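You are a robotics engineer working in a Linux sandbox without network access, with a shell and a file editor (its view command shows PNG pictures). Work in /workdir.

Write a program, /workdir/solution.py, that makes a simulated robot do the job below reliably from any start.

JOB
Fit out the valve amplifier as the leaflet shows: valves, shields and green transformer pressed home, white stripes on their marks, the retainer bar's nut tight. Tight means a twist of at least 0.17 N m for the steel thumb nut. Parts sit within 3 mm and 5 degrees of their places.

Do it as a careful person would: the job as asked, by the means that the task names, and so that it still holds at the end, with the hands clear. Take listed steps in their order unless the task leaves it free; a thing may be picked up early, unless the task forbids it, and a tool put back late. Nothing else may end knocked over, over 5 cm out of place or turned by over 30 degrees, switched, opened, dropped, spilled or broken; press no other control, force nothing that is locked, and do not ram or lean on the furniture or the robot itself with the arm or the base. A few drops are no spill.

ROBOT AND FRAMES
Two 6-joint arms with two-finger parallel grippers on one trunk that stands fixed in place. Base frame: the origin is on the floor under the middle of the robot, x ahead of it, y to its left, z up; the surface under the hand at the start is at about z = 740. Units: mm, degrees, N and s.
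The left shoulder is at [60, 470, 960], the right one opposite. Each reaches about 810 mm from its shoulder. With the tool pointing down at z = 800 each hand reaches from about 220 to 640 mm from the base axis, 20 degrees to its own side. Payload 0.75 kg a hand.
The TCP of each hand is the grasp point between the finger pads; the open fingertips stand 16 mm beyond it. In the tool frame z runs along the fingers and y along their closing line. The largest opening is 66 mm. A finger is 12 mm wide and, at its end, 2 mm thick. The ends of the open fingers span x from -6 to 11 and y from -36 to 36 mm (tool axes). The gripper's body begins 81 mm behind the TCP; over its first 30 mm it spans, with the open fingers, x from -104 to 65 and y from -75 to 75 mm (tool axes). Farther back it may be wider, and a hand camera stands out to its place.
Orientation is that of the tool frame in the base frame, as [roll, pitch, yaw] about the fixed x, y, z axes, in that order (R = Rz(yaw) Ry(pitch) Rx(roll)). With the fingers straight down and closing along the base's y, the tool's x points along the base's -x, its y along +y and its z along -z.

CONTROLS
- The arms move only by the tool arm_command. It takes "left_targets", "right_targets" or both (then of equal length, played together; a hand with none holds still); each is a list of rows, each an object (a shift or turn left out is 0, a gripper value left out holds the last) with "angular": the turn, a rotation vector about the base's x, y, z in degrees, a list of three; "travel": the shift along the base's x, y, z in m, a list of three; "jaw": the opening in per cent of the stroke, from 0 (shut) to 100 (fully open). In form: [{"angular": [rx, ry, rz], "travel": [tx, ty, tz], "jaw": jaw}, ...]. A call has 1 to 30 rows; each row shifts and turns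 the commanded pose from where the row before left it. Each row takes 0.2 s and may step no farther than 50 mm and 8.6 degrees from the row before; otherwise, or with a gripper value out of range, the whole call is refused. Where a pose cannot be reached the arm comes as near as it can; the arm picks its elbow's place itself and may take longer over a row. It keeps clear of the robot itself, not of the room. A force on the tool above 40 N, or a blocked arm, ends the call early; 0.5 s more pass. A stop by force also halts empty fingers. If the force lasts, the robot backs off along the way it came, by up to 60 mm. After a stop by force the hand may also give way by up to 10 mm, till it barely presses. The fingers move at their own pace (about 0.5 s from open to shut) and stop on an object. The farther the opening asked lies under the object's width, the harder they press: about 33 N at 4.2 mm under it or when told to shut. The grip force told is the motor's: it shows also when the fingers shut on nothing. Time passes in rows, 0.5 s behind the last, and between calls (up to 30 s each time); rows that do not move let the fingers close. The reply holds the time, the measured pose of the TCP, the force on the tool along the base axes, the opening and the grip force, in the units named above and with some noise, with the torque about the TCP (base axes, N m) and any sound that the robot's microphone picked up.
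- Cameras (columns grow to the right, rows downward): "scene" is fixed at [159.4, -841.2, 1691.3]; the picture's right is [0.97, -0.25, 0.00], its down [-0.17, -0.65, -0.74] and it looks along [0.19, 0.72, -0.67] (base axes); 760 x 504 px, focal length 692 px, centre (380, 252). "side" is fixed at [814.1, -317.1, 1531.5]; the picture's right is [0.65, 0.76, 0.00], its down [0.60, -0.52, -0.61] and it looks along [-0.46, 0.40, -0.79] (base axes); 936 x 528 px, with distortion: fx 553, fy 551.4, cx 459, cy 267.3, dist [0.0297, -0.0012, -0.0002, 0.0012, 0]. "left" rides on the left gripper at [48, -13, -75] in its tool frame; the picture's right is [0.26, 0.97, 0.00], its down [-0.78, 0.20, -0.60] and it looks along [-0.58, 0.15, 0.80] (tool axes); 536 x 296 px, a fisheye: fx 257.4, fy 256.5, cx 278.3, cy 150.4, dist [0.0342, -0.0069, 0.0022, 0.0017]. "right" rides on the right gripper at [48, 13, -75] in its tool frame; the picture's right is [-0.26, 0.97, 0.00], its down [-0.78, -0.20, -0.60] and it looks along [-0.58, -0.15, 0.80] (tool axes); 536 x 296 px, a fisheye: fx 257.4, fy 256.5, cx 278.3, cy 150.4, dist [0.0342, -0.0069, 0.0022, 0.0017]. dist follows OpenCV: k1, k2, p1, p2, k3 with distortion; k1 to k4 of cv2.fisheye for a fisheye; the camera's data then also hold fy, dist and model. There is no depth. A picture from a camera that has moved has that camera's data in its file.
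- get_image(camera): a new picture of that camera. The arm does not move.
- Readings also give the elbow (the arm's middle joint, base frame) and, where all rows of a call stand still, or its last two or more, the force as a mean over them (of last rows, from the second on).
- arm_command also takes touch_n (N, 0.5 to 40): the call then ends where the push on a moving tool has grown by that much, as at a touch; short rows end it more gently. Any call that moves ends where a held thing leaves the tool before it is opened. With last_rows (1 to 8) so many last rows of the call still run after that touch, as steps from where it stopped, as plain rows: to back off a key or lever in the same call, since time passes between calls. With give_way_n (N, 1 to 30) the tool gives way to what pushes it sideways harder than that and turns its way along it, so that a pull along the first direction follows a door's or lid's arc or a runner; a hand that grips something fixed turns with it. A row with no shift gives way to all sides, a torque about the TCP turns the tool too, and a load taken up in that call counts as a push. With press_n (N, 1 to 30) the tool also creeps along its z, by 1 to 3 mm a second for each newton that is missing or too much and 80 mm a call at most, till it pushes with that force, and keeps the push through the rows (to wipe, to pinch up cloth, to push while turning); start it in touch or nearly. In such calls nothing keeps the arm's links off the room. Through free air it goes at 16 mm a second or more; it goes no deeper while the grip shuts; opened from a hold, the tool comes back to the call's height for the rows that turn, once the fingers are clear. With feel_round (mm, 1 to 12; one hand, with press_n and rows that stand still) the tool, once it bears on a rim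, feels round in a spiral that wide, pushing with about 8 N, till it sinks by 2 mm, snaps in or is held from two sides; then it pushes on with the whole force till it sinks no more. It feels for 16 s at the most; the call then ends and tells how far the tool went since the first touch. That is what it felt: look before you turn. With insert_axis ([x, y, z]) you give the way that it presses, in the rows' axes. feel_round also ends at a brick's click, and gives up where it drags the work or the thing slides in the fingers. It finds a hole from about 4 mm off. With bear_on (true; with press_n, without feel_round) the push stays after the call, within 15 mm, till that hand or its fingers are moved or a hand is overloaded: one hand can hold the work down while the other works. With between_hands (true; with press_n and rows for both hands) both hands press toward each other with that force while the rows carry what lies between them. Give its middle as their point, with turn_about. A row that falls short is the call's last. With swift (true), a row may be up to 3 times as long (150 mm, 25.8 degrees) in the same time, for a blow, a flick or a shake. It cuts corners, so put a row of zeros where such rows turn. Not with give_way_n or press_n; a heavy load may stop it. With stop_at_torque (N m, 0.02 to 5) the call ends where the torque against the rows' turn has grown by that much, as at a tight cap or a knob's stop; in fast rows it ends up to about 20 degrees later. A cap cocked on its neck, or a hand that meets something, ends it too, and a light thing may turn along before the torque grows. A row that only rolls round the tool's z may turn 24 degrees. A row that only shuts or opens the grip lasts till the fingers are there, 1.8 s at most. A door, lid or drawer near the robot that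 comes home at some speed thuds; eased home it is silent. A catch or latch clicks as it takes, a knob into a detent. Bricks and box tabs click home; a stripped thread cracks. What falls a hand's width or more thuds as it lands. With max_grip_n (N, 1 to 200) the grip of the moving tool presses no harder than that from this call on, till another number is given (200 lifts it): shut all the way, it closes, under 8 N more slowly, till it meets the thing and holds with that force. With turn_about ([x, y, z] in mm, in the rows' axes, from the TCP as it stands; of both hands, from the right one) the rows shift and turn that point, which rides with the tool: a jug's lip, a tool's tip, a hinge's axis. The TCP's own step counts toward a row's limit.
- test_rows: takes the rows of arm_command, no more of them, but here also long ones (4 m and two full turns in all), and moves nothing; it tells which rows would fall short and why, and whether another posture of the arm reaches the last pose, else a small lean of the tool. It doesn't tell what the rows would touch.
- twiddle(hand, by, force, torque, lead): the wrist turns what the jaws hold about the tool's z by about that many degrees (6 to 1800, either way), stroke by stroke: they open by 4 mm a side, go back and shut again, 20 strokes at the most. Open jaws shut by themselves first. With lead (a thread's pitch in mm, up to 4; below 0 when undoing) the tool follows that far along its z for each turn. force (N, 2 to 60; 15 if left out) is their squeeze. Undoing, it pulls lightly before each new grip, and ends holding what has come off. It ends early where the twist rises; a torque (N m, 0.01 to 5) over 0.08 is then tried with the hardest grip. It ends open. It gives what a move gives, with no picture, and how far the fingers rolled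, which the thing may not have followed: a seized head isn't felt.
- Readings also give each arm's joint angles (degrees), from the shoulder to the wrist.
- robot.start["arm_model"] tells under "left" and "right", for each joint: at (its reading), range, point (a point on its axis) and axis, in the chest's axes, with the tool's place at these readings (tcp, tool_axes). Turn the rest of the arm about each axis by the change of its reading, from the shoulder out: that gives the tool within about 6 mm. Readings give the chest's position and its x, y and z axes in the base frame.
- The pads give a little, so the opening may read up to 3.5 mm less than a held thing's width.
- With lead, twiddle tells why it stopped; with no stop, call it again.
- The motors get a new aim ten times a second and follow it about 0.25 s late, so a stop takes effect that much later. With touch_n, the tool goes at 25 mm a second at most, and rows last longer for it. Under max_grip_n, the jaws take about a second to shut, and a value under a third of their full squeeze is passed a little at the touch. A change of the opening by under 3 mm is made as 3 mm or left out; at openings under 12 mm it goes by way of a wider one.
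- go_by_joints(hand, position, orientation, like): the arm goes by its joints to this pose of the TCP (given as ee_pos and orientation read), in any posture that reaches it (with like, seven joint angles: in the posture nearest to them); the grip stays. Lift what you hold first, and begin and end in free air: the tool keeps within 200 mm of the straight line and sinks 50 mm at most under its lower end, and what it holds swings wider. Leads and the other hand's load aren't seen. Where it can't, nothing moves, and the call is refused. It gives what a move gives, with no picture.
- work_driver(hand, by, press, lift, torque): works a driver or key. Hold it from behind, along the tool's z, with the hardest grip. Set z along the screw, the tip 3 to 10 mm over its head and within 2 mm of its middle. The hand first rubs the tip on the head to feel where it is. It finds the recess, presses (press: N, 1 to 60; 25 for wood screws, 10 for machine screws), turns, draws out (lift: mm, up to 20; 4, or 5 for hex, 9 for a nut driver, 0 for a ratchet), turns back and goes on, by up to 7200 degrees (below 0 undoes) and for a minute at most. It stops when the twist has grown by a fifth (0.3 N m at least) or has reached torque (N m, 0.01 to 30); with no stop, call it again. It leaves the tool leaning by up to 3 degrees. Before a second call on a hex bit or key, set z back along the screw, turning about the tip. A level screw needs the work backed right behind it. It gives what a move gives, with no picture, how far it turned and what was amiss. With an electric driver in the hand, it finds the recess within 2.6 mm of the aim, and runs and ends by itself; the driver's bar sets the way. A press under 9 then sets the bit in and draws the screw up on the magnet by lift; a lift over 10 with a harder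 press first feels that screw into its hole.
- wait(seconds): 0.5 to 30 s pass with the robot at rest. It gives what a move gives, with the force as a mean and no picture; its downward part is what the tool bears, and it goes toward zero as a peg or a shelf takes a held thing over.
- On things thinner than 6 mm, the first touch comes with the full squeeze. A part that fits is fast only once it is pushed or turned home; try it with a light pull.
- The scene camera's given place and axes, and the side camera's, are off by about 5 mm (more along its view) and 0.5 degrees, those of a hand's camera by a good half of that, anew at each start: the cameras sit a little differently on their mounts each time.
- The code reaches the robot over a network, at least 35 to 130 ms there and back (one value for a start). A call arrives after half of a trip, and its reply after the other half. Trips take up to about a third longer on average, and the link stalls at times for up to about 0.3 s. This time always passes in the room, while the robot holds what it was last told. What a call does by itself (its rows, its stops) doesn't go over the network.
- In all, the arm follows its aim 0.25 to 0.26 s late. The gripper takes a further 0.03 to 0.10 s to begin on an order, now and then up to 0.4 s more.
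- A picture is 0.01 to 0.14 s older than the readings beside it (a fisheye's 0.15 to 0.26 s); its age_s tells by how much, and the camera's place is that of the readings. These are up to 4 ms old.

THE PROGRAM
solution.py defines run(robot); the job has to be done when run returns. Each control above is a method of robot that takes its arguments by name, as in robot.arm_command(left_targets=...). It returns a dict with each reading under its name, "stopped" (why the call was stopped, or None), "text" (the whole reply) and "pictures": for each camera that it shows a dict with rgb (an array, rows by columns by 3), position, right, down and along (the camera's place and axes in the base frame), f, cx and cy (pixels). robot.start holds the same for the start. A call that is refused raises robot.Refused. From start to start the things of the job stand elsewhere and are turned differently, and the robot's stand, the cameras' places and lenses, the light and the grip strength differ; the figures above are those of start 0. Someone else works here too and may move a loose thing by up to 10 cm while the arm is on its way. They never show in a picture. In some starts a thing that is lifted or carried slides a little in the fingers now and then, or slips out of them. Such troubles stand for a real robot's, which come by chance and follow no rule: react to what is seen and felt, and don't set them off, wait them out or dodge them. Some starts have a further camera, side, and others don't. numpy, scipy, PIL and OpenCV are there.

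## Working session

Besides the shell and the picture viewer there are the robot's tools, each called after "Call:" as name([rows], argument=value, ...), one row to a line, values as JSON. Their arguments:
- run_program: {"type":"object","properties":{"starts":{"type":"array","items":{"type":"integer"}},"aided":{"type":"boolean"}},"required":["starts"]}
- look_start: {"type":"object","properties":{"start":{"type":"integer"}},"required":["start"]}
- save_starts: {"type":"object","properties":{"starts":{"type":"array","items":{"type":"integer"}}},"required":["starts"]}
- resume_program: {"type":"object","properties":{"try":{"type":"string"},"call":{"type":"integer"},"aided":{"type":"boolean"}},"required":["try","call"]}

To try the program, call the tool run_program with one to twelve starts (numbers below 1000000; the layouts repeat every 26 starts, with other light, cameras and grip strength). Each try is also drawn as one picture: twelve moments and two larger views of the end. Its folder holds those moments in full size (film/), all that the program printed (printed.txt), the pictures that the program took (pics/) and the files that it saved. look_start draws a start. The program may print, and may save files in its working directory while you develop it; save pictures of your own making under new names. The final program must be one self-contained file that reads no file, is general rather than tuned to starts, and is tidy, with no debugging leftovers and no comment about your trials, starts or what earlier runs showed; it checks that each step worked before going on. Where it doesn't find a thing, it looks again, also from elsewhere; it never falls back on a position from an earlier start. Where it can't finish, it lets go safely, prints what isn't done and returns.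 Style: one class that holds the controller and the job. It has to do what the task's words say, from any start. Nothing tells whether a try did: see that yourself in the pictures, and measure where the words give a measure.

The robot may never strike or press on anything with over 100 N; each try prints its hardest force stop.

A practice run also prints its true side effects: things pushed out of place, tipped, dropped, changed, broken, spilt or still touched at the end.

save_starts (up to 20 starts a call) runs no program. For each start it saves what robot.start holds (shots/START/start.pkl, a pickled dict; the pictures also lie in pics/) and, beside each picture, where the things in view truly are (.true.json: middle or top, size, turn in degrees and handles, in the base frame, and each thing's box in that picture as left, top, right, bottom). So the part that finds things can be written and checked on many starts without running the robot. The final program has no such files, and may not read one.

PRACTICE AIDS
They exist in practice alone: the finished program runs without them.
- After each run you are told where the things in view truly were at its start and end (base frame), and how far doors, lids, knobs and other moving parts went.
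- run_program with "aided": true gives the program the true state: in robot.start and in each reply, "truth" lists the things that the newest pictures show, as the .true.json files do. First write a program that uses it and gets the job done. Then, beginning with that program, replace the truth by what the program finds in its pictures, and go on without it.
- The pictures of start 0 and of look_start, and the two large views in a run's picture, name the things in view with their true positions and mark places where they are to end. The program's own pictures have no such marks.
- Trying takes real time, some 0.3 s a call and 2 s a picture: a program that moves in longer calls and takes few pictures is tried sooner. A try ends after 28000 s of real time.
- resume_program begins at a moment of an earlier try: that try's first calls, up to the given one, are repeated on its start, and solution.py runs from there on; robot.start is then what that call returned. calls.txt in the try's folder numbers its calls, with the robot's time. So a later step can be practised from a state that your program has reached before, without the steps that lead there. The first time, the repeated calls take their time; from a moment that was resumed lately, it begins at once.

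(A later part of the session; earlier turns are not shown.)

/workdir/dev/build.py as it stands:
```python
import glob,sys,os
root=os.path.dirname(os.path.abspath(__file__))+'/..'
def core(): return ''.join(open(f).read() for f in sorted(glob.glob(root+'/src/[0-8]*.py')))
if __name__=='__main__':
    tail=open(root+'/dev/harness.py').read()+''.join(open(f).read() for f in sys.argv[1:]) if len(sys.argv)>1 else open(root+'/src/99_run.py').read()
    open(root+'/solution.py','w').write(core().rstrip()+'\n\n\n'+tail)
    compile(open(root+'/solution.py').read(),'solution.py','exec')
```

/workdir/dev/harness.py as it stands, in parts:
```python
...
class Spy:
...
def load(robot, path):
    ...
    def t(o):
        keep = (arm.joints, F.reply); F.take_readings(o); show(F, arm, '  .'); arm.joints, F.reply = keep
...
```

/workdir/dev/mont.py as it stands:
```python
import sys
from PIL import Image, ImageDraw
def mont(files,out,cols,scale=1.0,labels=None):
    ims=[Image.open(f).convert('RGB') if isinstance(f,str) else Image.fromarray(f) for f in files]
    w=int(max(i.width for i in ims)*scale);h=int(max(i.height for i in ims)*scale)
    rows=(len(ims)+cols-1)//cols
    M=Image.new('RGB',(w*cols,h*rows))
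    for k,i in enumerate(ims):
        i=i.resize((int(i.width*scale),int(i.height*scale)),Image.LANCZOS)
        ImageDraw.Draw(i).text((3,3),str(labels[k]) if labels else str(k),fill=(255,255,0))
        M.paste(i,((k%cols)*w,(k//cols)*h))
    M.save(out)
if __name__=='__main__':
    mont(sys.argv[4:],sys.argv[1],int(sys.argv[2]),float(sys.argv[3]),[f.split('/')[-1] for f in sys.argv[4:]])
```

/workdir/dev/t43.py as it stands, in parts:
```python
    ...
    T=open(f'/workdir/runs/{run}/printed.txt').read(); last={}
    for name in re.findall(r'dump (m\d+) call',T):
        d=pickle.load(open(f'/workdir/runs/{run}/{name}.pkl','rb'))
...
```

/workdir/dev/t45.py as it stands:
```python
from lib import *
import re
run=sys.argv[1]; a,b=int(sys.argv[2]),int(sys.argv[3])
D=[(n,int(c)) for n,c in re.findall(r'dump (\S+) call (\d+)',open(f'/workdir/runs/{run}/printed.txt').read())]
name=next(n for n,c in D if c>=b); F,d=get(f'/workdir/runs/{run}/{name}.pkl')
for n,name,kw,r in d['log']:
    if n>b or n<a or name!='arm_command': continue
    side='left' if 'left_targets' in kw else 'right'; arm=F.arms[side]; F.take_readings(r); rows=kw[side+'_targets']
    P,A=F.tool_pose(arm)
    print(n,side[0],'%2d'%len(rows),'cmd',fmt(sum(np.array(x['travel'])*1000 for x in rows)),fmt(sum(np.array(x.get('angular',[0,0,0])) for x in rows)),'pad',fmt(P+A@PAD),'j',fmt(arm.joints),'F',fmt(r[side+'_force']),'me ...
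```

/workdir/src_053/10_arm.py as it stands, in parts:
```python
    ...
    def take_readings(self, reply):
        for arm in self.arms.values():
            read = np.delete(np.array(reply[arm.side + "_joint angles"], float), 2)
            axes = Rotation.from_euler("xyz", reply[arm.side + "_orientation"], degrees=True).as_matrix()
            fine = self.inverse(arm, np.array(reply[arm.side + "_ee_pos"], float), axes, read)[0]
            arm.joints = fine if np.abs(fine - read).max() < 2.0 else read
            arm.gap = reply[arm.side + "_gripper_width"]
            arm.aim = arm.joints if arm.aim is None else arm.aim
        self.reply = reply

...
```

View /tmp/m.png

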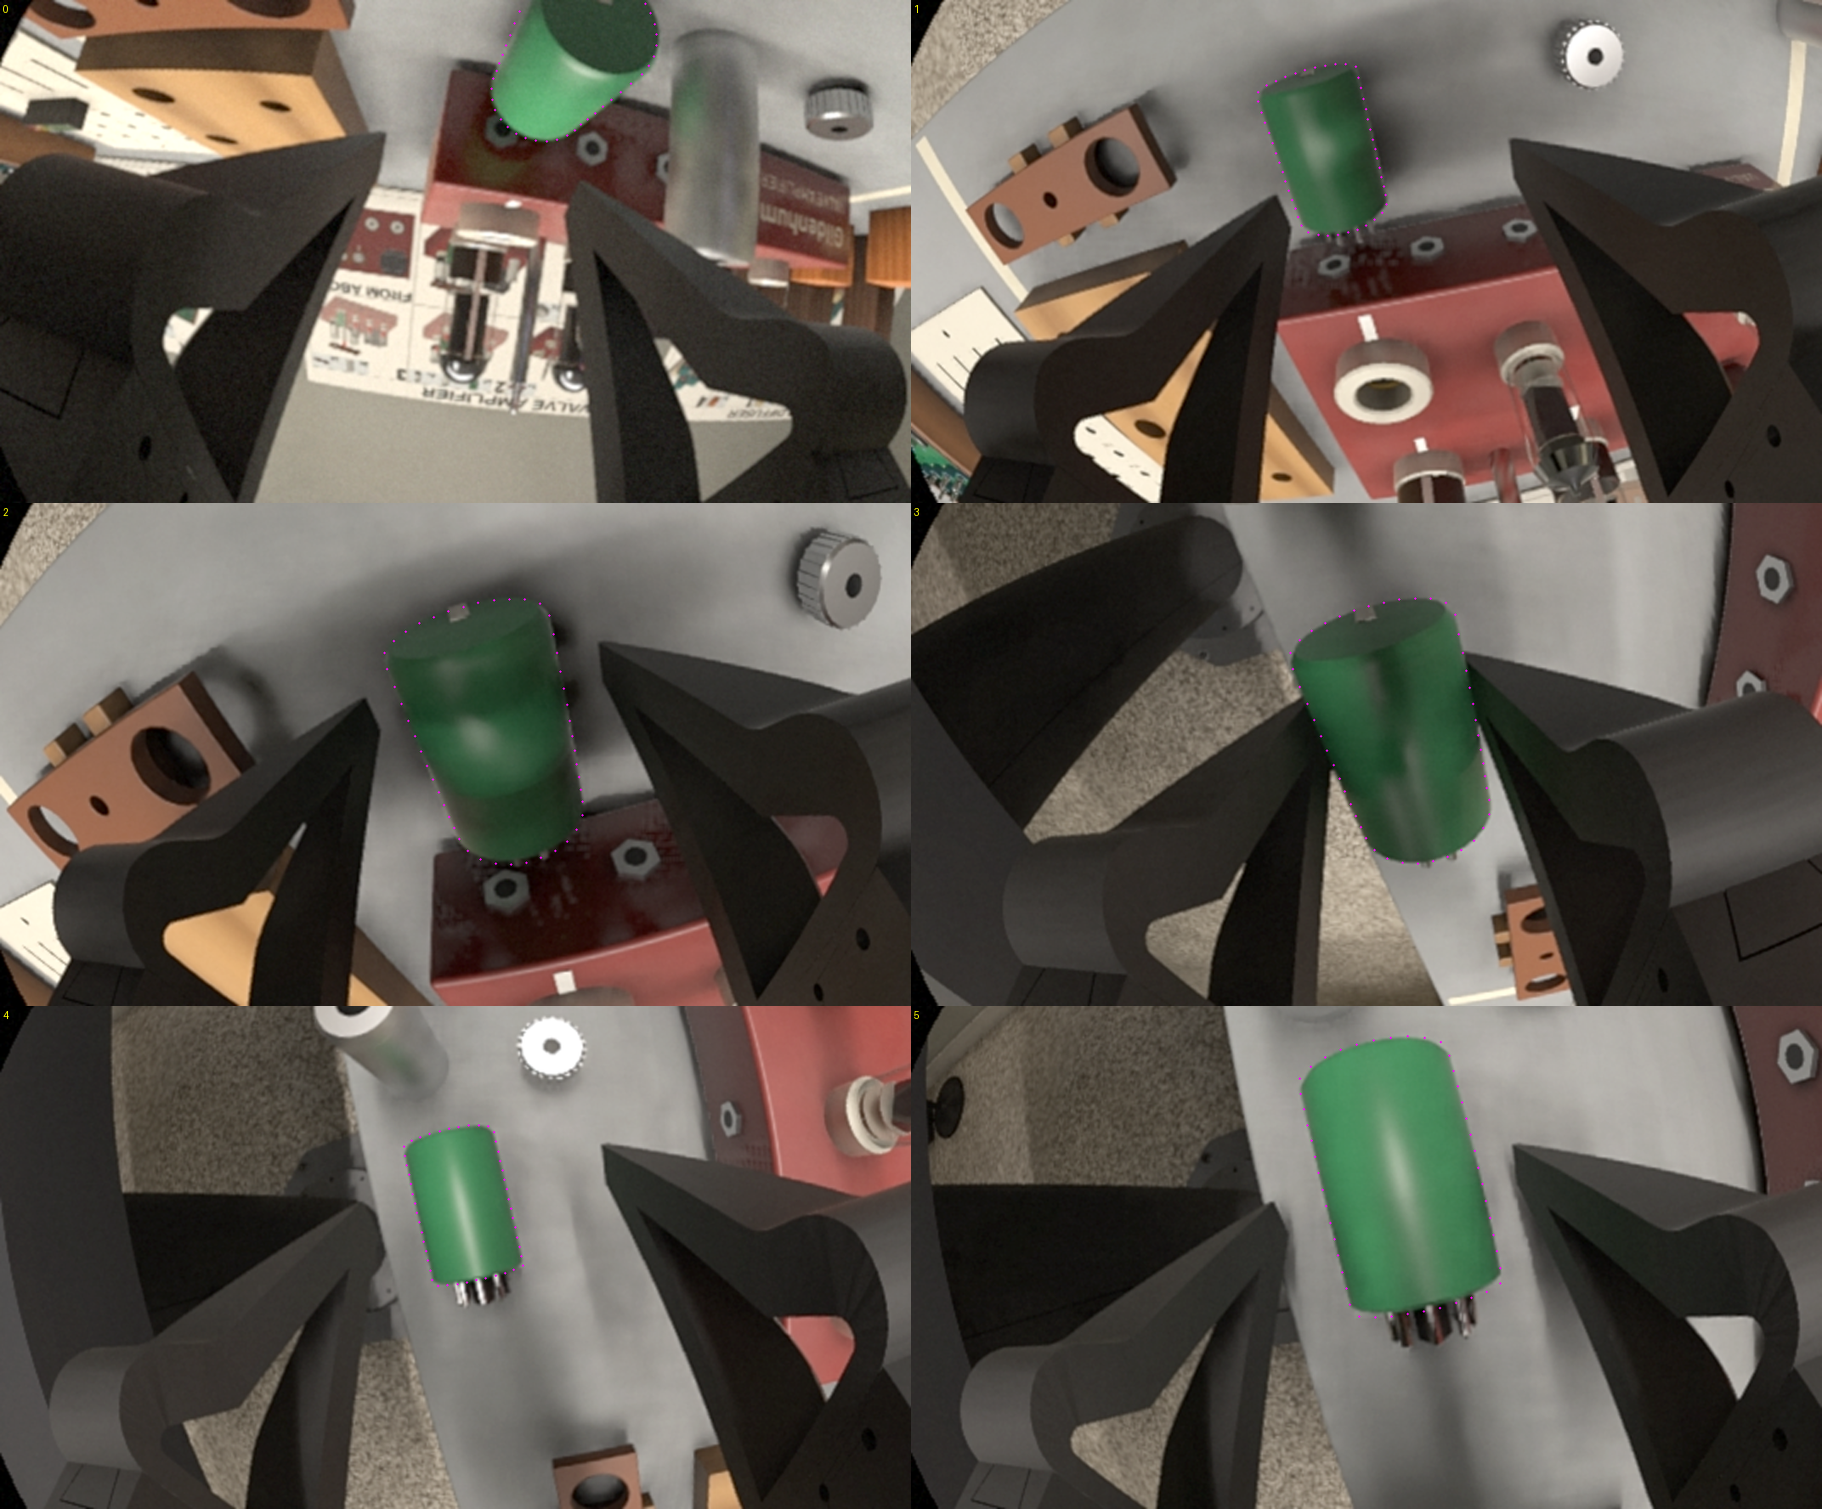

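```bash
cd /workdir; ls runs | grep -c "^0\(4[3-9]\|5\)"; grep -H "STOPPED.*left the tool" runs/0{4,5}*/printed.txt | cut -c1-110; grep -H "inspect raised" runs/0{4,5}*/printed.txt | cut -c1-110; cd dev;  export PYTHONPATH=$PYTHONPATH:.; awk '/#675 next_move/,/END/' ../runs/054_start96/printed.txt | grep "#" | cut -c1-190;  python3 t45.py 054_start96 700 709 | cut -c1-250
```

```text
63
runs/052_start28/printed.txt:   STOPPED 615 stopped in row 6 (left hand): the held thing left the tool; the co
runs/052_start47/printed.txt:   STOPPED 210 stopped in row 5 (right hand): the held thing left the tool; the c
runs/054_start103/printed.txt:   STOPPED 251 stopped in row 11 (right hand): the held thing left the tool; the
runs/054_start91/printed.txt:   STOPPED 665 stopped in row 4 (left hand): the held thing left the tool; the co
runs/054_start96/printed.txt:   STOPPED 708 stopped in row 5 (left hand): the held thing left the tool; the co
runs/052_start28/printed.txt:  inspect raised: the retainer bar slipped out of the fingers
runs/052_start47/printed.txt:  inspect raised: the green transformer slipped out of the fingers
runs/054_start103/printed.txt:  inspect raised: the green transformer slipped out of the fingers
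runs/054_start91/printed.txt:  inspect raised: the retainer bar slipped out of the fingers
runs/054_start96/printed.txt:  inspect raised: the thumb nut slipped out of the fingers
  #675 next_move(0) ==== nut (37.0, 41.0): nut at [287.,151.,740.] left merit 6.6 lean 5 head -68 h 17 aside None t 1072
  #678 confirm(0) v0 score 0.91 moved [-0.4,0.5,0.3] z 739.9 tilt [0.1,-0.]
  #683 confirm(0) v1 score 1.01 moved [1.,-0.2,-1.4] z 738.5 tilt [0.1,-0.]
  #688 inspect(1) v2 share 0.83/0.88 change [-0.3,0.9,-1.3,0.1,0.] gap 23.8
  #690 inspect(1) v3 share 0.86/0.86 change [-0.2,1.1,-1.,0.3,0.] gap 23.8
  #690 sight_again(0) fit 0.69 share 0.62 n 81 off [-0.5,-0.4,-1.7] [-0.2,0.5,-0.] | true-est (tool x,y,z) [-1.4,-0.2,1.4] tilt 0 est [0.4,-0.5]
  #692 inspect(1) v4 share 0.79/0.79 change [-0.1,1.1,-0.8,0.,0.] gap 23.8
  #692 sight_again(0) fit 0.80 share 0.68 n 187 off [-0.2,-0.1,-1.8] [-0.,0.1,0.3] | true-est (tool x,y,z) [-1.5,-0.5,0.7] tilt 0 est [-0.2,0.4]
  #694 aim_over(1) [0.6,-0.3,4.]
  #697 touch_down(3) [-2.,0.5,2.5]
  #701 seek(4) True [0.6,-1.8,-5.8]
  #704 touch_down(3) [-0.2,-0.2,0.9]
  #704 land(11) True [1.8,0.8,-8.1]
700 l  2 cmd [-2.3,-2.2,-0.] [0.1,0.1,-0.3] pad [473.6,124.4,914.6] j [39.4,39.1,57.5,1.8,80.9,-64.5] F [-3.3,2.7,1.] mean None T [-0.12,-0.15,-0.05] tq/k [-0.02,0.54,0.06,0.01,0.24,0.11] gap 23.8 
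701 l  2 cmd [2.2,-1.9,1.] [-0.7,-0.4,-0.] pad [474.2,123.6,914.4] j [39.4,39.2,57.5,1.9,80.7,-64.5] F [1.4,-2.7,4.3] mean None T [0.29,0.28,0.] tq/k [-0.26,0.56,0.16,0.08,-0.5,-0.02] gap 23.8 
702 l  3 cmd [1.,-0.8,-6.1] [0.1,0.1,0.] pad [474.1,123.3,912.1] j [39.4,39.4,57.4,1.9,80.6,-64.5] F [-15.7,12.3,5.1] mean [-10.0, 8.01, 7.07] T [-0.25,-0.15,0.] tq/k [-0.1,2.36,0.18,-0.16,0.34,0.01] gap 23.6 
703 l  3 cmd [1.2,0.8,3.4] [-0.2,-0.3,0.1] pad [474.1,123.4,912.1] j [39.4,39.4,57.5,1.9,80.6,-64.6] F [-5.3,1.6,7.1] mean [-6.83, 4.37, 6.16] T [0.23,-0.03,0.03] tq/k [-0.44,1.72,0.3,0.32,-0.15,-0.05] gap 23.6 
704 l  3 cmd [-0.1,0.1,-2.3] [0.2,0.2,0.] pad [474.1,123.4,912.1] j [39.4,39.4,57.5,1.9,80.6,-64.6] F [-3.9,2.7,9.] mean [-4.42, 1.74, 9.0] T [0.39,0.17,0.03] tq/k [-0.07,1.99,0.36,0.31,-0.47,-0.07] gap 23.6 
705 l 19 cmd [-1.2,2.1,9.9] [5.2,2.9,-100.] pad [473.3,125.6,912.] j [40.2,48.,41.8,-1.1,97.3,-162.8] F [19.8,-15.9,10.8] mean [-29.08, 24.7, -6.92] T [0.2,0.35,-0.03] tq/k [0.14,0.66,0.47,-0.12,-0.49,0.09] gap 22.9 stopped in row 19 (left hand): the
706 l  5 cmd [-0.5,-0.8,30.6] [0.1,0.4,0.7] pad [473.7,125.8,912.8] j [40.3,50.1,38.,-1.3,100.5,-162.7] F [23.3,-18.,9.9] mean None T [0.36,0.4,-0.04] tq/k [0.28,0.18,0.35,0.02,-0.67,0.1] gap 22.9 stopped in row 5 (left hand): the force on the tool p
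707 l  5 cmd [-0.9,-0.5,29.1] [0.2,0.5,0.7] pad [472.9,126.2,916.1] j [40.3,52.6,32.7,-1.2,105.1,-162.5] F [18.7,-15.5,9.6] mean None T [0.29,0.29,0.03] tq/k [0.07,0.48,0.31,0.06,-0.51,-0.05] gap 22.7 stopped in row 5 (left hand): the force on the to
708 l  5 cmd [-4.,2.1,28.9] [0.2,0.5,0.6] pad [468.6,127.9,939.4] j [40.3,52.5,28.4,-0.9,109.9,-162.1] F [15.5,-13.3,6.5] mean None T [0.19,0.36,-0.02] tq/k [-0.03,-0.16,0.09,-0.15,-0.5,0.08] gap 0.0 stopped in row 5 (left hand): the held thing left 
709 l  5 cmd [-9.4,6.8,46.7] [-1.,-0.9,0.4] pad [459.1,134.6,973.1] j [40.3,50.,26.7,-0.6,114.4,-161.7] F [10.2,-8.8,-1.9] mean None T [-0.05,-0.21,-0.01] tq/k [-0.03,-1.45,-0.21,0.15,0.24,-0.02] gap 0.0 
```

```bash
cd /workdir/dev;  export PYTHONPATH=$PYTHONPATH:.; python3 t45.py 053_start59 553 556 | cut -c1-220; python3 t45.py 053_start60 789 792 | cut -c1-220; grep -H "STOPPED.*40 N" ../runs/054*/printed.txt | cut -c1-100; cat > /tmp/s1.py <<'EOF'
from lib import *
import re
for run in sorted(glob.glob('/workdir/runs/05[34]_*')):
    T=open(run+'/printed.txt').read(); names=re.findall(r'dump (m\d+) call',T)
    i=T.find('==== nut'); 
    if i<0: continue
    n0=int(re.findall(r'#(\d+) next_move',T[:i])[-1]); sw=[int(x) for x in re.findall(r'#(\d+) swivel',T[i:])]; out=[]; S=[]
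    for name in names[-3:]:
        d=pickle.load(open(f'{run}/{name}.pkl','rb'))
        for n,nm,kw,r in d['log']:
            if nm=='arm_command' and (n in sw or n+1 in sw):
                side='left' if 'left_targets' in kw else 'right'; j=r[side+'_joint angles']; b=np.radians(j[3]-11.31); st=np.sqrt(305.94**2+9e4+2*305.94*300*np.cos(b))
                (out if n in sw else S).append((st,np.linalg.norm(r[side+'_force'])))
    if out: o=np.array(out); s=np.array(S); print(run[-8:],re.findall(r'==== nut.*?(lean \S+)',T)[-1],'n',len(o),'end stretch %.0f max %.0f F %.0f max %.0f'%(np.median(o[:,0]),o[:,0].max(),np.median(o[:,1]),o[:,1].max()),'start stretch %.0f max %.0f'%(np.median(s[:,0]),s[:,0].max()))
EOF
python3 /tmp/s1.py
```

```text
553 l  3 cmd [-1.8,1.6,-2.1] [0.6,0.6,0.] pad [441.4,137.9,912.3] j [41.9,33.5,67.6,-1.6,78.5,31.9] F [-4.2,3.8,11.5] mean [-4.75, 5.63, 10.7] T [-0.21,0.07,-0.05] tq/k [-0.01,2.64,0.52,-0.32,0.11,0.09] gap 24.0 
554 l 28 cmd [-4.,-1.3,25.7] [4.7,-5.9,-149.7] pad [438.9,138.,912.7] j [41.9,33.1,68.2,0.1,79.4,-118.2] F [-11.9,10.4,-16.1] mean [-11.73, 10.01, -15.66] T [-0.35,-0.4,0.07] tq/k [-0.01,-1.97,-0.86,-0.01,0.66,-0.14] gap
555 l 10 cmd [-9.6,11.5,-9.8] [3.9,0.7,-43.8] pad [438.2,138.2,912.6] j [42.2,32.2,69.7,-0.9,78.,-131.5] F [-1.7,1.7,-3.2] mean None T [0.42,0.18,-0.08] tq/k [-0.01,-0.63,-0.25,0.34,-0.52,0.17] gap 22.8 stopped in row 4 
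556 l  2 cmd [-0.6,0.6,-9.] [0.7,0.8,0.] pad [438.4,138.,912.4] j [42.2,32.4,69.5,-0.9,78.2,-131.3] F [-11.4,9.6,0.2] mean None T [-0.34,-0.42,-0.1] tq/k [-0.15,1.16,-0.05,0.08,0.68,0.18] gap 22.8 
789 l  3 cmd [0.,0.,0.] [0.,0.,0.] pad [492.4,143.1,906.7] j [38.,38.1,60.7,-2.,76.5,-10.4] F [8.9,-8.9,10.3] mean [2.79, -3.3, 6.21] T [0.4,0.28,0.02] tq/k [-0.32,1.18,0.53,0.23,-0.59,0.02] gap 23.0 
790 l 24 cmd [-2.2,-0.6,-1.1] [4.7,5.1,-127.9] pad [493.9,142.2,906.2] j [37.2,47.4,44.,0.5,94.2,-138.9] F [-22.7,17.7,-0.8] mean [-23.21, 17.8, 0.14] T [-0.51,-0.15,0.04] tq/k [0.1,1.68,-0.,-0.53,0.54,-0.01] gap 22.7 
791 l  7 cmd [-6.2,5.4,4.8] [1.6,1.5,-24.] pad [493.6,142.3,906.1] j [37.4,46.9,44.8,-0.1,93.6,-145.1] F [8.2,-5.3,0.6] mean None T [0.14,0.07,-0.08] tq/k [0.14,-0.49,0.02,0.12,-0.18,0.15] gap 22.7 stopped in row 3 (left
792 l  2 cmd [-0.5,0.3,-8.9] [0.6,0.7,0.] pad [493.7,142.3,906.] j [37.3,46.9,44.9,0.,93.5,-144.9] F [8.3,-6.,10.2] mean None T [0.3,0.09,-0.04] tq/k [0.04,1.5,0.48,0.31,-0.32,0.05] gap 22.7 
../runs/054_start101/printed.txt:   STOPPED 206 stopped in row 3 (right hand): the force on the tool
../runs/054_start96/printed.txt:   STOPPED 705 stopped in row 19 (left hand): the force on the tool 
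../runs/054_start96/printed.txt:   STOPPED 706 stopped in row 5 (left hand): the force on the tool p
../runs/054_start96/printed.txt:   STOPPED 707 stopped in row 5 (left hand): the force on the tool p
_start52 lean 25 n 29 end stretch 586 max 588 F 28 max 34 start stretch 584 max 588
_start53 lean -0 n 15 end stretch 511 max 514 F 14 max 26 start stretch 516 max 518
_start56 lean 30 n 24 end stretch 584 max 589 F 26 max 31 start stretch 583 max 591
_start57 lean 25 n 26 end stretch 584 max 589 F 26 max 31 start stretch 584 max 589
_start59 lean 10 n 14 end stretch 560 max 562 F 23 max 25 start stretch 496 max 535
_start60 lean 5 n 17 end stretch 582 max 588 F 15 max 33 start stretch 552 max 558
_start61 lean 20 n 18 end stretch 584 max 588 F 25 max 30 start stretch 584 max 586
_start63 lean 25 n 24 end stretch 584 max 587 F 24 max 29 start stretch 583 max 587
_start64 lean 20 n 24 end stretch 584 max 588 F 21 max 29 start stretch 584 max 586
_start66 lean 40 n 33 end stretch 586 max 590 F 26 max 30 start stretch 585 max 590
_start69 lean 10 n 14 end stretch 585 max 587 F 24 max 30 start stretch 557 max 559
_start71 lean 15 n 15 end stretch 584 max 590 F 29 max 37 start stretch 582 max 587
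start100 lean 5 n 15 end stretch 585 max 589 F 23 max 27 start stretch 560 max 562
start101 lean 20 n 23 end stretch 584 max 588 F 25 max 29 start stretch 584 max 587
start102 lean 45 n 31 end stretch 588 max 592 F 24 max 30 start stretch 588 max 593
_start80 lean 5 n 17 end stretch 579 max 582 F 19 max 27 start stretch 549 max 558
_start88 lean 45 n 34 end stretch 588 max 591 F 25 max 30 start stretch 588 max 592
_start91 lean 35 n 32 end stretch 584 max 589 F 27 max 34 start stretch 584 max 588
_start94 lean 30 n 24 end stretch 586 max 590 F 24 max 30 start stretch 585 max 589
_start98 lean 20 n 20 end stretch 583 max 586 F 24 max 29 start stretch 584 max 587
_start99 lean 20 n 22 end stretch 584 max 587 F 24 max 31 start stretch 583 max 589
```

```bash
cd /workdir; for s in 80 88 91 94 98 99 100 101 102; do echo "#### $s"; grep "raised\|STOPPED\|HEARD.*\(pop\|thud\)\|stripe_miss\|merit [-01]\.\|merit -" runs/054_start$s/printed.txt | grep -v "torque grew" | cut -c1-150 | head -42; done; awk '/==== bar/,/==== nut/' runs/054_start91/printed.txt | grep -v "settle\|aim_over" | cut -c1-180 | head -50
```

```text
#### 80
  #113 stripe_miss(2) -0.8 fit 0.70 true -1.0
  #156 stripe_miss(2) 1.6 fit 0.83 true 2.0
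  #337 stripe_miss(2) -6.7 fit 0.73 true -7.0
   HEARD 349 ['heard: pop']
  #354 stripe_miss(2) -2.3 fit 0.74 true -3.0
#### 88
  advance raised: a large valve is not where it was
  #236 next_move(0) ==== large (74.0, 41.0): large at [327.,-148.,740.] left merit 1.2 lean 55 head -29 h 74 aside None t 389
  #320 stripe_miss(4) -0.1 fit 0.74 true 0.0
  #363 stripe_miss(4) 1.3 fit 0.70 true 0.0
  #459 stripe_miss(2) 1.7 fit 0.85 true 2.0
#### 91
  #149 stripe_miss(2) -3.3 fit 0.70 true -3.0
   HEARD 164 ['heard: pop']
  #169 stripe_miss(2) -3.0 fit 0.73 true -3.0
   HEARD 187 ['heard: pop']
  #192 stripe_miss(2) 9.7 fit 0.79 true 10.0
   HEARD 206 ['heard: pop']
  #239 stripe_miss(2) -1.5 fit 0.74 true -2.0
  #282 stripe_miss(2) -0.5 fit 0.81 true 0.0
  #364 stripe_miss(2) 1.2 fit 0.88 true 1.0
   HEARD 630 ['heard: pop']
   STOPPED 665 stopped in row 4 (left hand): the held thing left the tool; the commanded pose is now the 
  advance raised: the left arm was stopped: stopped in row 4 (left hand): the held thing left the tool; the commanded pose is now the measured one
  inspect raised: the retainer bar slipped out of the fingers
#### 94
  #172 stripe_miss(2) -1.8 fit 0.70 true -2.0
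  #355 stripe_miss(2) -0.2 fit 0.70 true 1.0
  #401 stripe_miss(2) 3.3 fit 0.90 true 4.0
   HEARD 413 ['heard: pop']
  #418 stripe_miss(2) 1.2 fit 0.88 true 1.0
   HEARD 449 ['heard: pop, snap']
#### 98
  advance raised: a large valve is not where it was
  advance raised: the stripe of the large valve has to be looked at again
  #250 stripe_miss(2) -0.1 fit 0.70 true 0.0
  #332 stripe_miss(2) 1.9 fit 0.92 true 2.0
  #497 stripe_miss(2) 0.9 fit 0.74 true 0.0
   HEARD 569 ['heard: pop']
  advance raised: a small valve popped out under its shield
#### 99
  #230 stripe_miss(2) -0.6 fit 0.83 true 1.0
  advance raised: a large valve is not where it was
  advance raised: the stripe of the large valve has to be looked at again
  #396 stripe_miss(2) -1.2 fit 0.75 true -1.0
  #467 stripe_miss(2) 0.6 fit 0.77 true 0.0
#### 100
  advance raised: the stripe of the large valve has to be looked at again
  advance raised: the stripe of the large valve has to be looked at again
  #205 stripe_miss(2) -0.8 fit 0.69 true -1.0
  #245 stripe_miss(2) -0.5 fit 0.85 true 0.0
  #389 stripe_miss(2) 0.4 fit 0.79 true 0.0
#### 101
   STOPPED 206 stopped in row 3 (right hand): the force on the tool passed its limit at 40 N (the reading
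  #249 stripe_miss(2) 0.2 fit 0.81 true 1.0
  advance raised: the stripe of the large valve has to be looked at again
  #373 stripe_miss(2) 1.5 fit 0.77 true 1.0
  #425 stripe_miss(2) 0.7 fit 0.81 true 1.0
#### 102
  advance raised: a large valve is not where it was
  advance raised: the stripe of the large valve has to be looked at again
  #357 stripe_miss(2) 2.0 fit 0.73 true 1.0
  #400 stripe_miss(2) 1.4 fit 0.66 true 2.0
  #519 stripe_miss(2) 1.5 fit 0.88 true 2.0
   HEARD 617 ['heard: pop, snap']
  #650 next_move(0) ==== bar (37.0, 41.0): bar at [363.,-178.,751.] left merit 5.1 lean 45 head -84 h 9 aside None t 948
  #653 confirm(0) v0 score 0.94 moved [-0.4,-0.5,0.6] z 751.7 tilt [0.1,-0.2]
  #658 confirm(0) v1 score 0.98 moved [-0.5,1.3,1.] z 752.7 tilt [-0.,-0.8]
  #664 inspect(1) v2 share 0.94/0.92 change [0.,0.3,-0.2,0.2,0.6] gap 33.2
   STOPPED 665 stopped in row 4 (left hand): the held thing left the tool; the commanded pose is now the 
  advance raised: the left arm was stopped: stopped in row 4 (left hand): the held thing left the tool; the commanded pose is now the measured one
retainer bar: the left arm was stopped: stopped in row 4 (left hand): the held thing left the tool; the commanded pose is now the measured one
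  inspect raised: the retainer bar slipped out of the fingers
retainer bar: the retainer bar slipped out of the fingers
dump m12 call 668 t 970.7
  #740 confirm(0) v31 score 1.06 moved [-0.3,-0.4,0.3] z 740.3 tilt [-0.,-0.1]
  #740 look_again(72) nut[429.,160.,740.]1.06 bar[365.,-161.,752.]1.11
  #740 next_move(0) ==== bar (37.0, 41.0): bar at [365.,-161.,752.] left merit 4.6 lean 45 head -87 h 9 aside None t 1061
  #743 confirm(0) v32 score 0.91 moved [0.2,-0.8,0.3] z 751.8 tilt [0.1,-0.2]
  #747 confirm(0) v33 score 1.03 moved [-0.4,0.1,0.1] z 751.8 tilt [-0.,-0.2]
  #751 inspect(1) v34 share 0.62/0.61 change [0.,-0.2,0.3,1.3,0.4] gap 33.2
  #753 inspect(1) v35 share 0.83/0.79 change [0.2,-0.1,0.7,0.1,0.5] gap 33.2
  #753 sight_again(0) fit 0.79 share 0.61 n 92 off [1.3,0.5,1.] [0.1,-0.4,-0.4] | true-est (tool x,y,z) [-0.7,-0.5,2.2] tilt 1 est [0.2,1.2]
  #755 inspect(1) v36 share 0.91/0.91 change [0.2,-0.2,0.8,0.4,0.7] gap 33.2
  #755 sight_again(0) fit 0.91 share 0.58 n 153 off [1.6,-0.2,0.8] [-0.6,-0.7,-0.5] | true-est (tool x,y,z) [-1.2,-0.3,1.9] tilt 1 est [0.8,0.4]
  #767 touch_down(6) [-1.8,-1.7,1.]
  #769 seek(2) True [-1.,0.1,-13.5]
  #769 touch_down(0) [0.,0.,-1.5]
  #769 land(11) True [-0.2,-1.,-13.5]
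  #772 touch_down(3) [0.6,0.3,-0.6]
  #775 advance(107) state vaam:822/-86 reba:888/-86 lava:840/-86 lava:840/-88 smva:824 smva:824 smva:824 grtr:823/-85 vash:823 vash:823 vash:823
dump m13 call 775 t 1112.8
  #775 next_move(0) ==== nut (37.0, 41.0): nut at [429.,160.,740.] left merit 4.2 lean -5 head 68 h 17 aside [325.,54.,740.] t 1113
```

```bash
cd /workdir; awk '/#337 stripe_miss/,/#354 stripe_miss/' runs/054_start80/printed.txt | cut -c1-170; echo; awk '/#149 stripe_miss/,/#239 stripe_miss/' runs/054_start91/printed.txt | grep -v "sight_again\|lookout" | cut -c1-170; echo;  awk '/#248 stripe_miss/,/#299 stripe_miss/' runs/054_start96/printed.txt | grep -v "sight_again\|lookout" | cut -c1-170
```

```text
  #337 stripe_miss(2) -6.7 fit 0.73 true -7.0
  #340 sight_again(0) fit 0.73 share 0.65 n 190 off [0.3,-0.5,0.2] [0.3,0.5,0.]
  #347 sight_again(0) fit 0.73 share 0.60 n 262 off [-0.1,-0.3,0.4] [0.2,-0.1,0.5]
  #347 read_stripe(0) doubt 1.0 dir -179.2 true (174.0, 0)
   HEARD 349 ['heard: pop']
   SUSPECTS [('large', (0.0, 41.0))]
  #349 swivel(1) 7.0 turn 6.2 off [0.3,-0.5,-0.3] Tz -0.08
   HEARD 351 ['heard: snap']
  #352 lookout(0) large left score 1.04
  #354 sight_again(0) fit 0.73 share 0.61 n 132 off [-0.,0.,-0.] [0.2,-1.,-0.]
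  #354 read_stripe(0) doubt 1.2 dir 178.5 true (178.0, 0)
  #354 stripe_miss(2) -2.3 fit 0.74 true -3.0

  #149 stripe_miss(2) -3.3 fit 0.70 true -3.0
  #159 read_stripe(0) doubt 1.0 dir -176.0 true (-179.0, 0)
  #162 swivel(1) 7.0 turn 6.1 off [-0.4,1.7,0.2] Tz -0.60
  #163 swivel(1) 10.0 turn 15.0 off [-1.,1.8,-0.1] Tz -0.58
   HEARD 164 ['heard: pop']
   SUSPECTS [('large', (0.0, 41.0))]
  #164 swivel(1) 13.0 turn 27.0 off [-1.5,1.9,-0.7] Tz -0.02
   HEARD 166 ['heard: snap']
  #169 read_stripe(0) doubt 1.6 dir -179.2 true (-179.0, 0)
  #169 stripe_miss(2) -3.0 fit 0.73 true -3.0
  #181 read_stripe(0) doubt 1.0 dir -176.1 true (-179.0, 0)
  #183 settle(2) MISS [-0.7,0.2,-2.]
  #185 swivel(1) 7.0 turn 5.9 off [0.4,1.1,-0.2] Tz -0.64
  #186 swivel(1) 10.0 turn 14.8 off [-0.4,1.4,-0.5] Tz -0.58
   HEARD 187 ['heard: pop']
   SUSPECTS [('large', (0.0, 41.0))]
  #187 swivel(1) 13.0 turn 27.4 off [-0.9,0.6,-0.3] Tz -0.02
   HEARD 189 ['heard: snap']
  #192 read_stripe(0) doubt 0.9 dir -166.5 true (-166.0, 0)
  #192 stripe_miss(2) 9.7 fit 0.79 true 10.0
  #204 read_stripe(0) doubt 1.0 dir -175.6 true (-166.0, 0)
   HEARD 206 ['heard: pop']
   SUSPECTS [('large', (0.0, 41.0))]
  #206 swivel(1) -7.0 turn -6.4 off [-0.,-0.3,0.1] Tz 0.19
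  #209 advance(109) state vaam:822/-86 lava:841/-82
dump m2 call 209 t 331.9
  #211 read_stripe(0) doubt 2.4 dir -171.7 true (-172.0, 0)
  #211 next_move(0) ==== large (0.0, 41.0): large at [549.,15.,793.] left merit 7.9 lean 40 head -74 h 59 aside None t 336
  #222 read_stripe(0) doubt 2.4 dir -171.1 true (-172.0, 0)
  #225 inspect(1) v3 share 0.69/0.49 change [-0.1,0.2,0.4,-1.,0.] gap 31.3
  #225 read_stripe(0) doubt 2.6 dir -171.1 true (-171.0, 2)
  #226 swivel(1) -5.1 turn -0.2 off [-1.1,0.3,0.4] Tz 0.20
  #227 inspect(1) v4 share 0.49/0.49 change [-0.,0.,0.4,-0.,-0.] gap 31.3
  #227 read_stripe(0) doubt 2.6 dir -176.4 true (-177.0, 0)
  #229 touch_down(2) [-0.3,0.3,1.9]
   HEARD 234 ['heard: snap']
  #234 press(5) True [-0.,0.3,-1.6] turn -0.9 from -0.4
  #239 read_stripe(0) doubt 0.9 dir -177.5 true (-178.0, 0)
  #239 stripe_miss(2) -1.5 fit 0.74 true -2.0

  #248 stripe_miss(2) -3.3 fit 0.85 true -3.0
  #257 read_stripe(0) doubt 1.0 dir -179.9 true (179.0, 0)
  #259 swivel(1) 7.0 turn 4.5 off [0.5,-0.1,-0.3] Tz -0.39
   HEARD 260 ['heard: pop']
   SUSPECTS [('green', (80.0, -41.0))]
  #260 swivel(1) 10.0 turn 14.6 off [0.3,0.3,-0.1] Tz -0.14
   HEARD 262 ['heard: snap']
  #265 read_stripe(0) doubt 1.3 dir -172.3 true (-172.0, 0)
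  #265 stripe_miss(2) 6.2 fit 0.81 true 7.0
  #274 read_stripe(0) doubt 1.0 dir -177.0 true (-172.0, 0)
   HEARD 276 ['heard: pop']
   SUSPECTS [('green', (80.0, -41.0))]
  #276 swivel(1) -7.0 turn -5.2 off [-0.8,-0.,-0.2] Tz 0.06
   HEARD 278 ['heard: snap']
  #281 read_stripe(0) doubt 2.5 dir -172.0 true (-173.0, 0)
  #281 stripe_miss(2) 6.1 fit 0.83 true 6.0
  #290 read_stripe(0) doubt 1.0 dir -177.1 true (-173.0, 0)
  #293 swivel(1) -7.0 turn -4.5 off [0.7,-0.9,-0.6] Tz 0.46
   HEARD 294 ['heard: pop']
   SUSPECTS [('green', (80.0, -41.0))]
  #294 swivel(1) -10.0 turn -14.4 off [-0.2,-1.,-0.5] Tz 0.03
   HEARD 296 ['heard: snap']
  #299 read_stripe(0) doubt 1.6 dir -176.9 true (-177.0, 0)
  #299 stripe_miss(2) 1.4 fit 0.70 true 2.0
```

```bash
cd /workdir; cat > solution.py <<'EOF'
def run(robot):
    def tell(tag):
        r = robot.get_image(camera='right')
        print(tag, [(t['name'], t['centre'], t['yaw'], t['tilt']) for t in r['truth'] if t['name'][:5] in ('retai', 'woode') or t['name'] == 'small valve' and t['centre'][2] < 800])
    tell('before')
    r = robot.arm_command(right_targets=[{'jaw': 0.}] + [{'travel': [0, 0, 0]}] * 2)
    print(r['text'][-200:]); tell('after')
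EOF
```

```text
(no output)
```

Call:
resume_program(try="054_start93", call=318, aided=true)

```text
start 93: the program ran to its end; ended at 583 s after 3 calls; force stops 0; side effects: va rest on the floor; va bar on the floor; va small0 is still touched; picture: runs/055_start93/film.png
truly, at the start (base frame, mm): valve amplifier middle [571.0, -11.0, 822.0], turned -174.0 degrees; retainer bar middle [341.0, -229.0, 756.0], turned -97.0 degrees; large valve middle [661.0, -315.0, 787.0], turned -13.0 degrees; large valve middle [530.0, -165.0, 787.0], turned 105.0 degrees; small valve middle [382.0, -224.0, 750.0], turned 128.0 degrees; small valve middle [596.0, -355.0, 768.0], turned 103.0 degrees; small valve middle [311.0, -224.0, 768.0], turned -75.0 degrees; green transformer middle [427.0, -178.0, 770.0], turned 164.0 degrees; valve shield middle [625.0, -143.0, 773.0], turned -33.0 degrees; valve shield middle [350.0, 32.0, 773.0], turned -131.0 degrees; valve shield middle [404.0, -89.0, 773.0], turned -117.0 degrees; steel thumb nut middle [350.0, -102.0, 747.0], turned -91.0 degrees; wooden rest middle [340.0, -229.0, 746.0], turned -10.0 degrees; short cream block middle [380.0, 113.0, 752.0], turned -90.0 degrees; valve rack middle [518.0, -281.0, 751.0], turned -90.0 degrees; orange block middle [460.0, 113.0, 765.0], turned -94.0 degrees
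truly, at the end (base frame, mm): valve amplifier middle [571.0, -11.0, 822.0], turned -174.0 degrees; retainer bar middle [164.0, -138.0, 26.0], turned -80.0 degrees; large valve middle [330.0, -33.0, 787.0], turned -172.0 degrees; large valve middle [575.0, -51.0, 840.0], turned -174.0 degrees; small valve middle [381.0, -223.0, 750.0], turned 117.0 degrees; small valve middle [644.0, 39.0, 824.0], turned -35.0 degrees; small valve middle [593.0, 33.0, 824.0], turned 134.0 degrees; green transformer middle [427.0, -178.0, 770.0], turned 164.0 degrees; valve shield middle [625.0, -143.0, 773.0], turned -33.0 degrees; valve shield middle [350.0, 32.0, 773.0], turned -131.0 degrees; valve shield middle [404.0, -89.0, 773.0], turned -117.0 degrees; steel thumb nut middle [350.0, -102.0, 747.0], turned -91.0 degrees; valve rack middle [518.0, -281.0, 751.0], turned -90.0 degrees; mixer faceplate middle [515.0, -475.0, 751.0], turned -88.0 degrees; teal block middle [460.0, 473.0, 777.0], turned -88.0 degrees; short cream block middle [380.0, 113.0, 752.0], turned -90.0 degrees
before [('retainer bar', [341.0, -229.0, 756.0], -97.0, 0), ('small valve', [382.0, -224.0, 750.0], 128.0, 90), ('wooden rest', [340.0, -229.0, 746.0], -10.0, 0)]
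.9, 1181.1]
right joints allow a turn about the tool's z of: [150.0, -190.0]
chest position: [-0.1, 0.0, 959.8]
chest axes: [[1.0, 0.0, 0.0001], [0.0, 1.0, 0.0], [-0.0001, 0.0, 1.0]]
heard: thud, thud
after [('retainer bar', [164.0, -138.0, 26.0], -80.0, 157), ('small valve', [381.0, -223.0, 751.0], 117.0, 90)]
```

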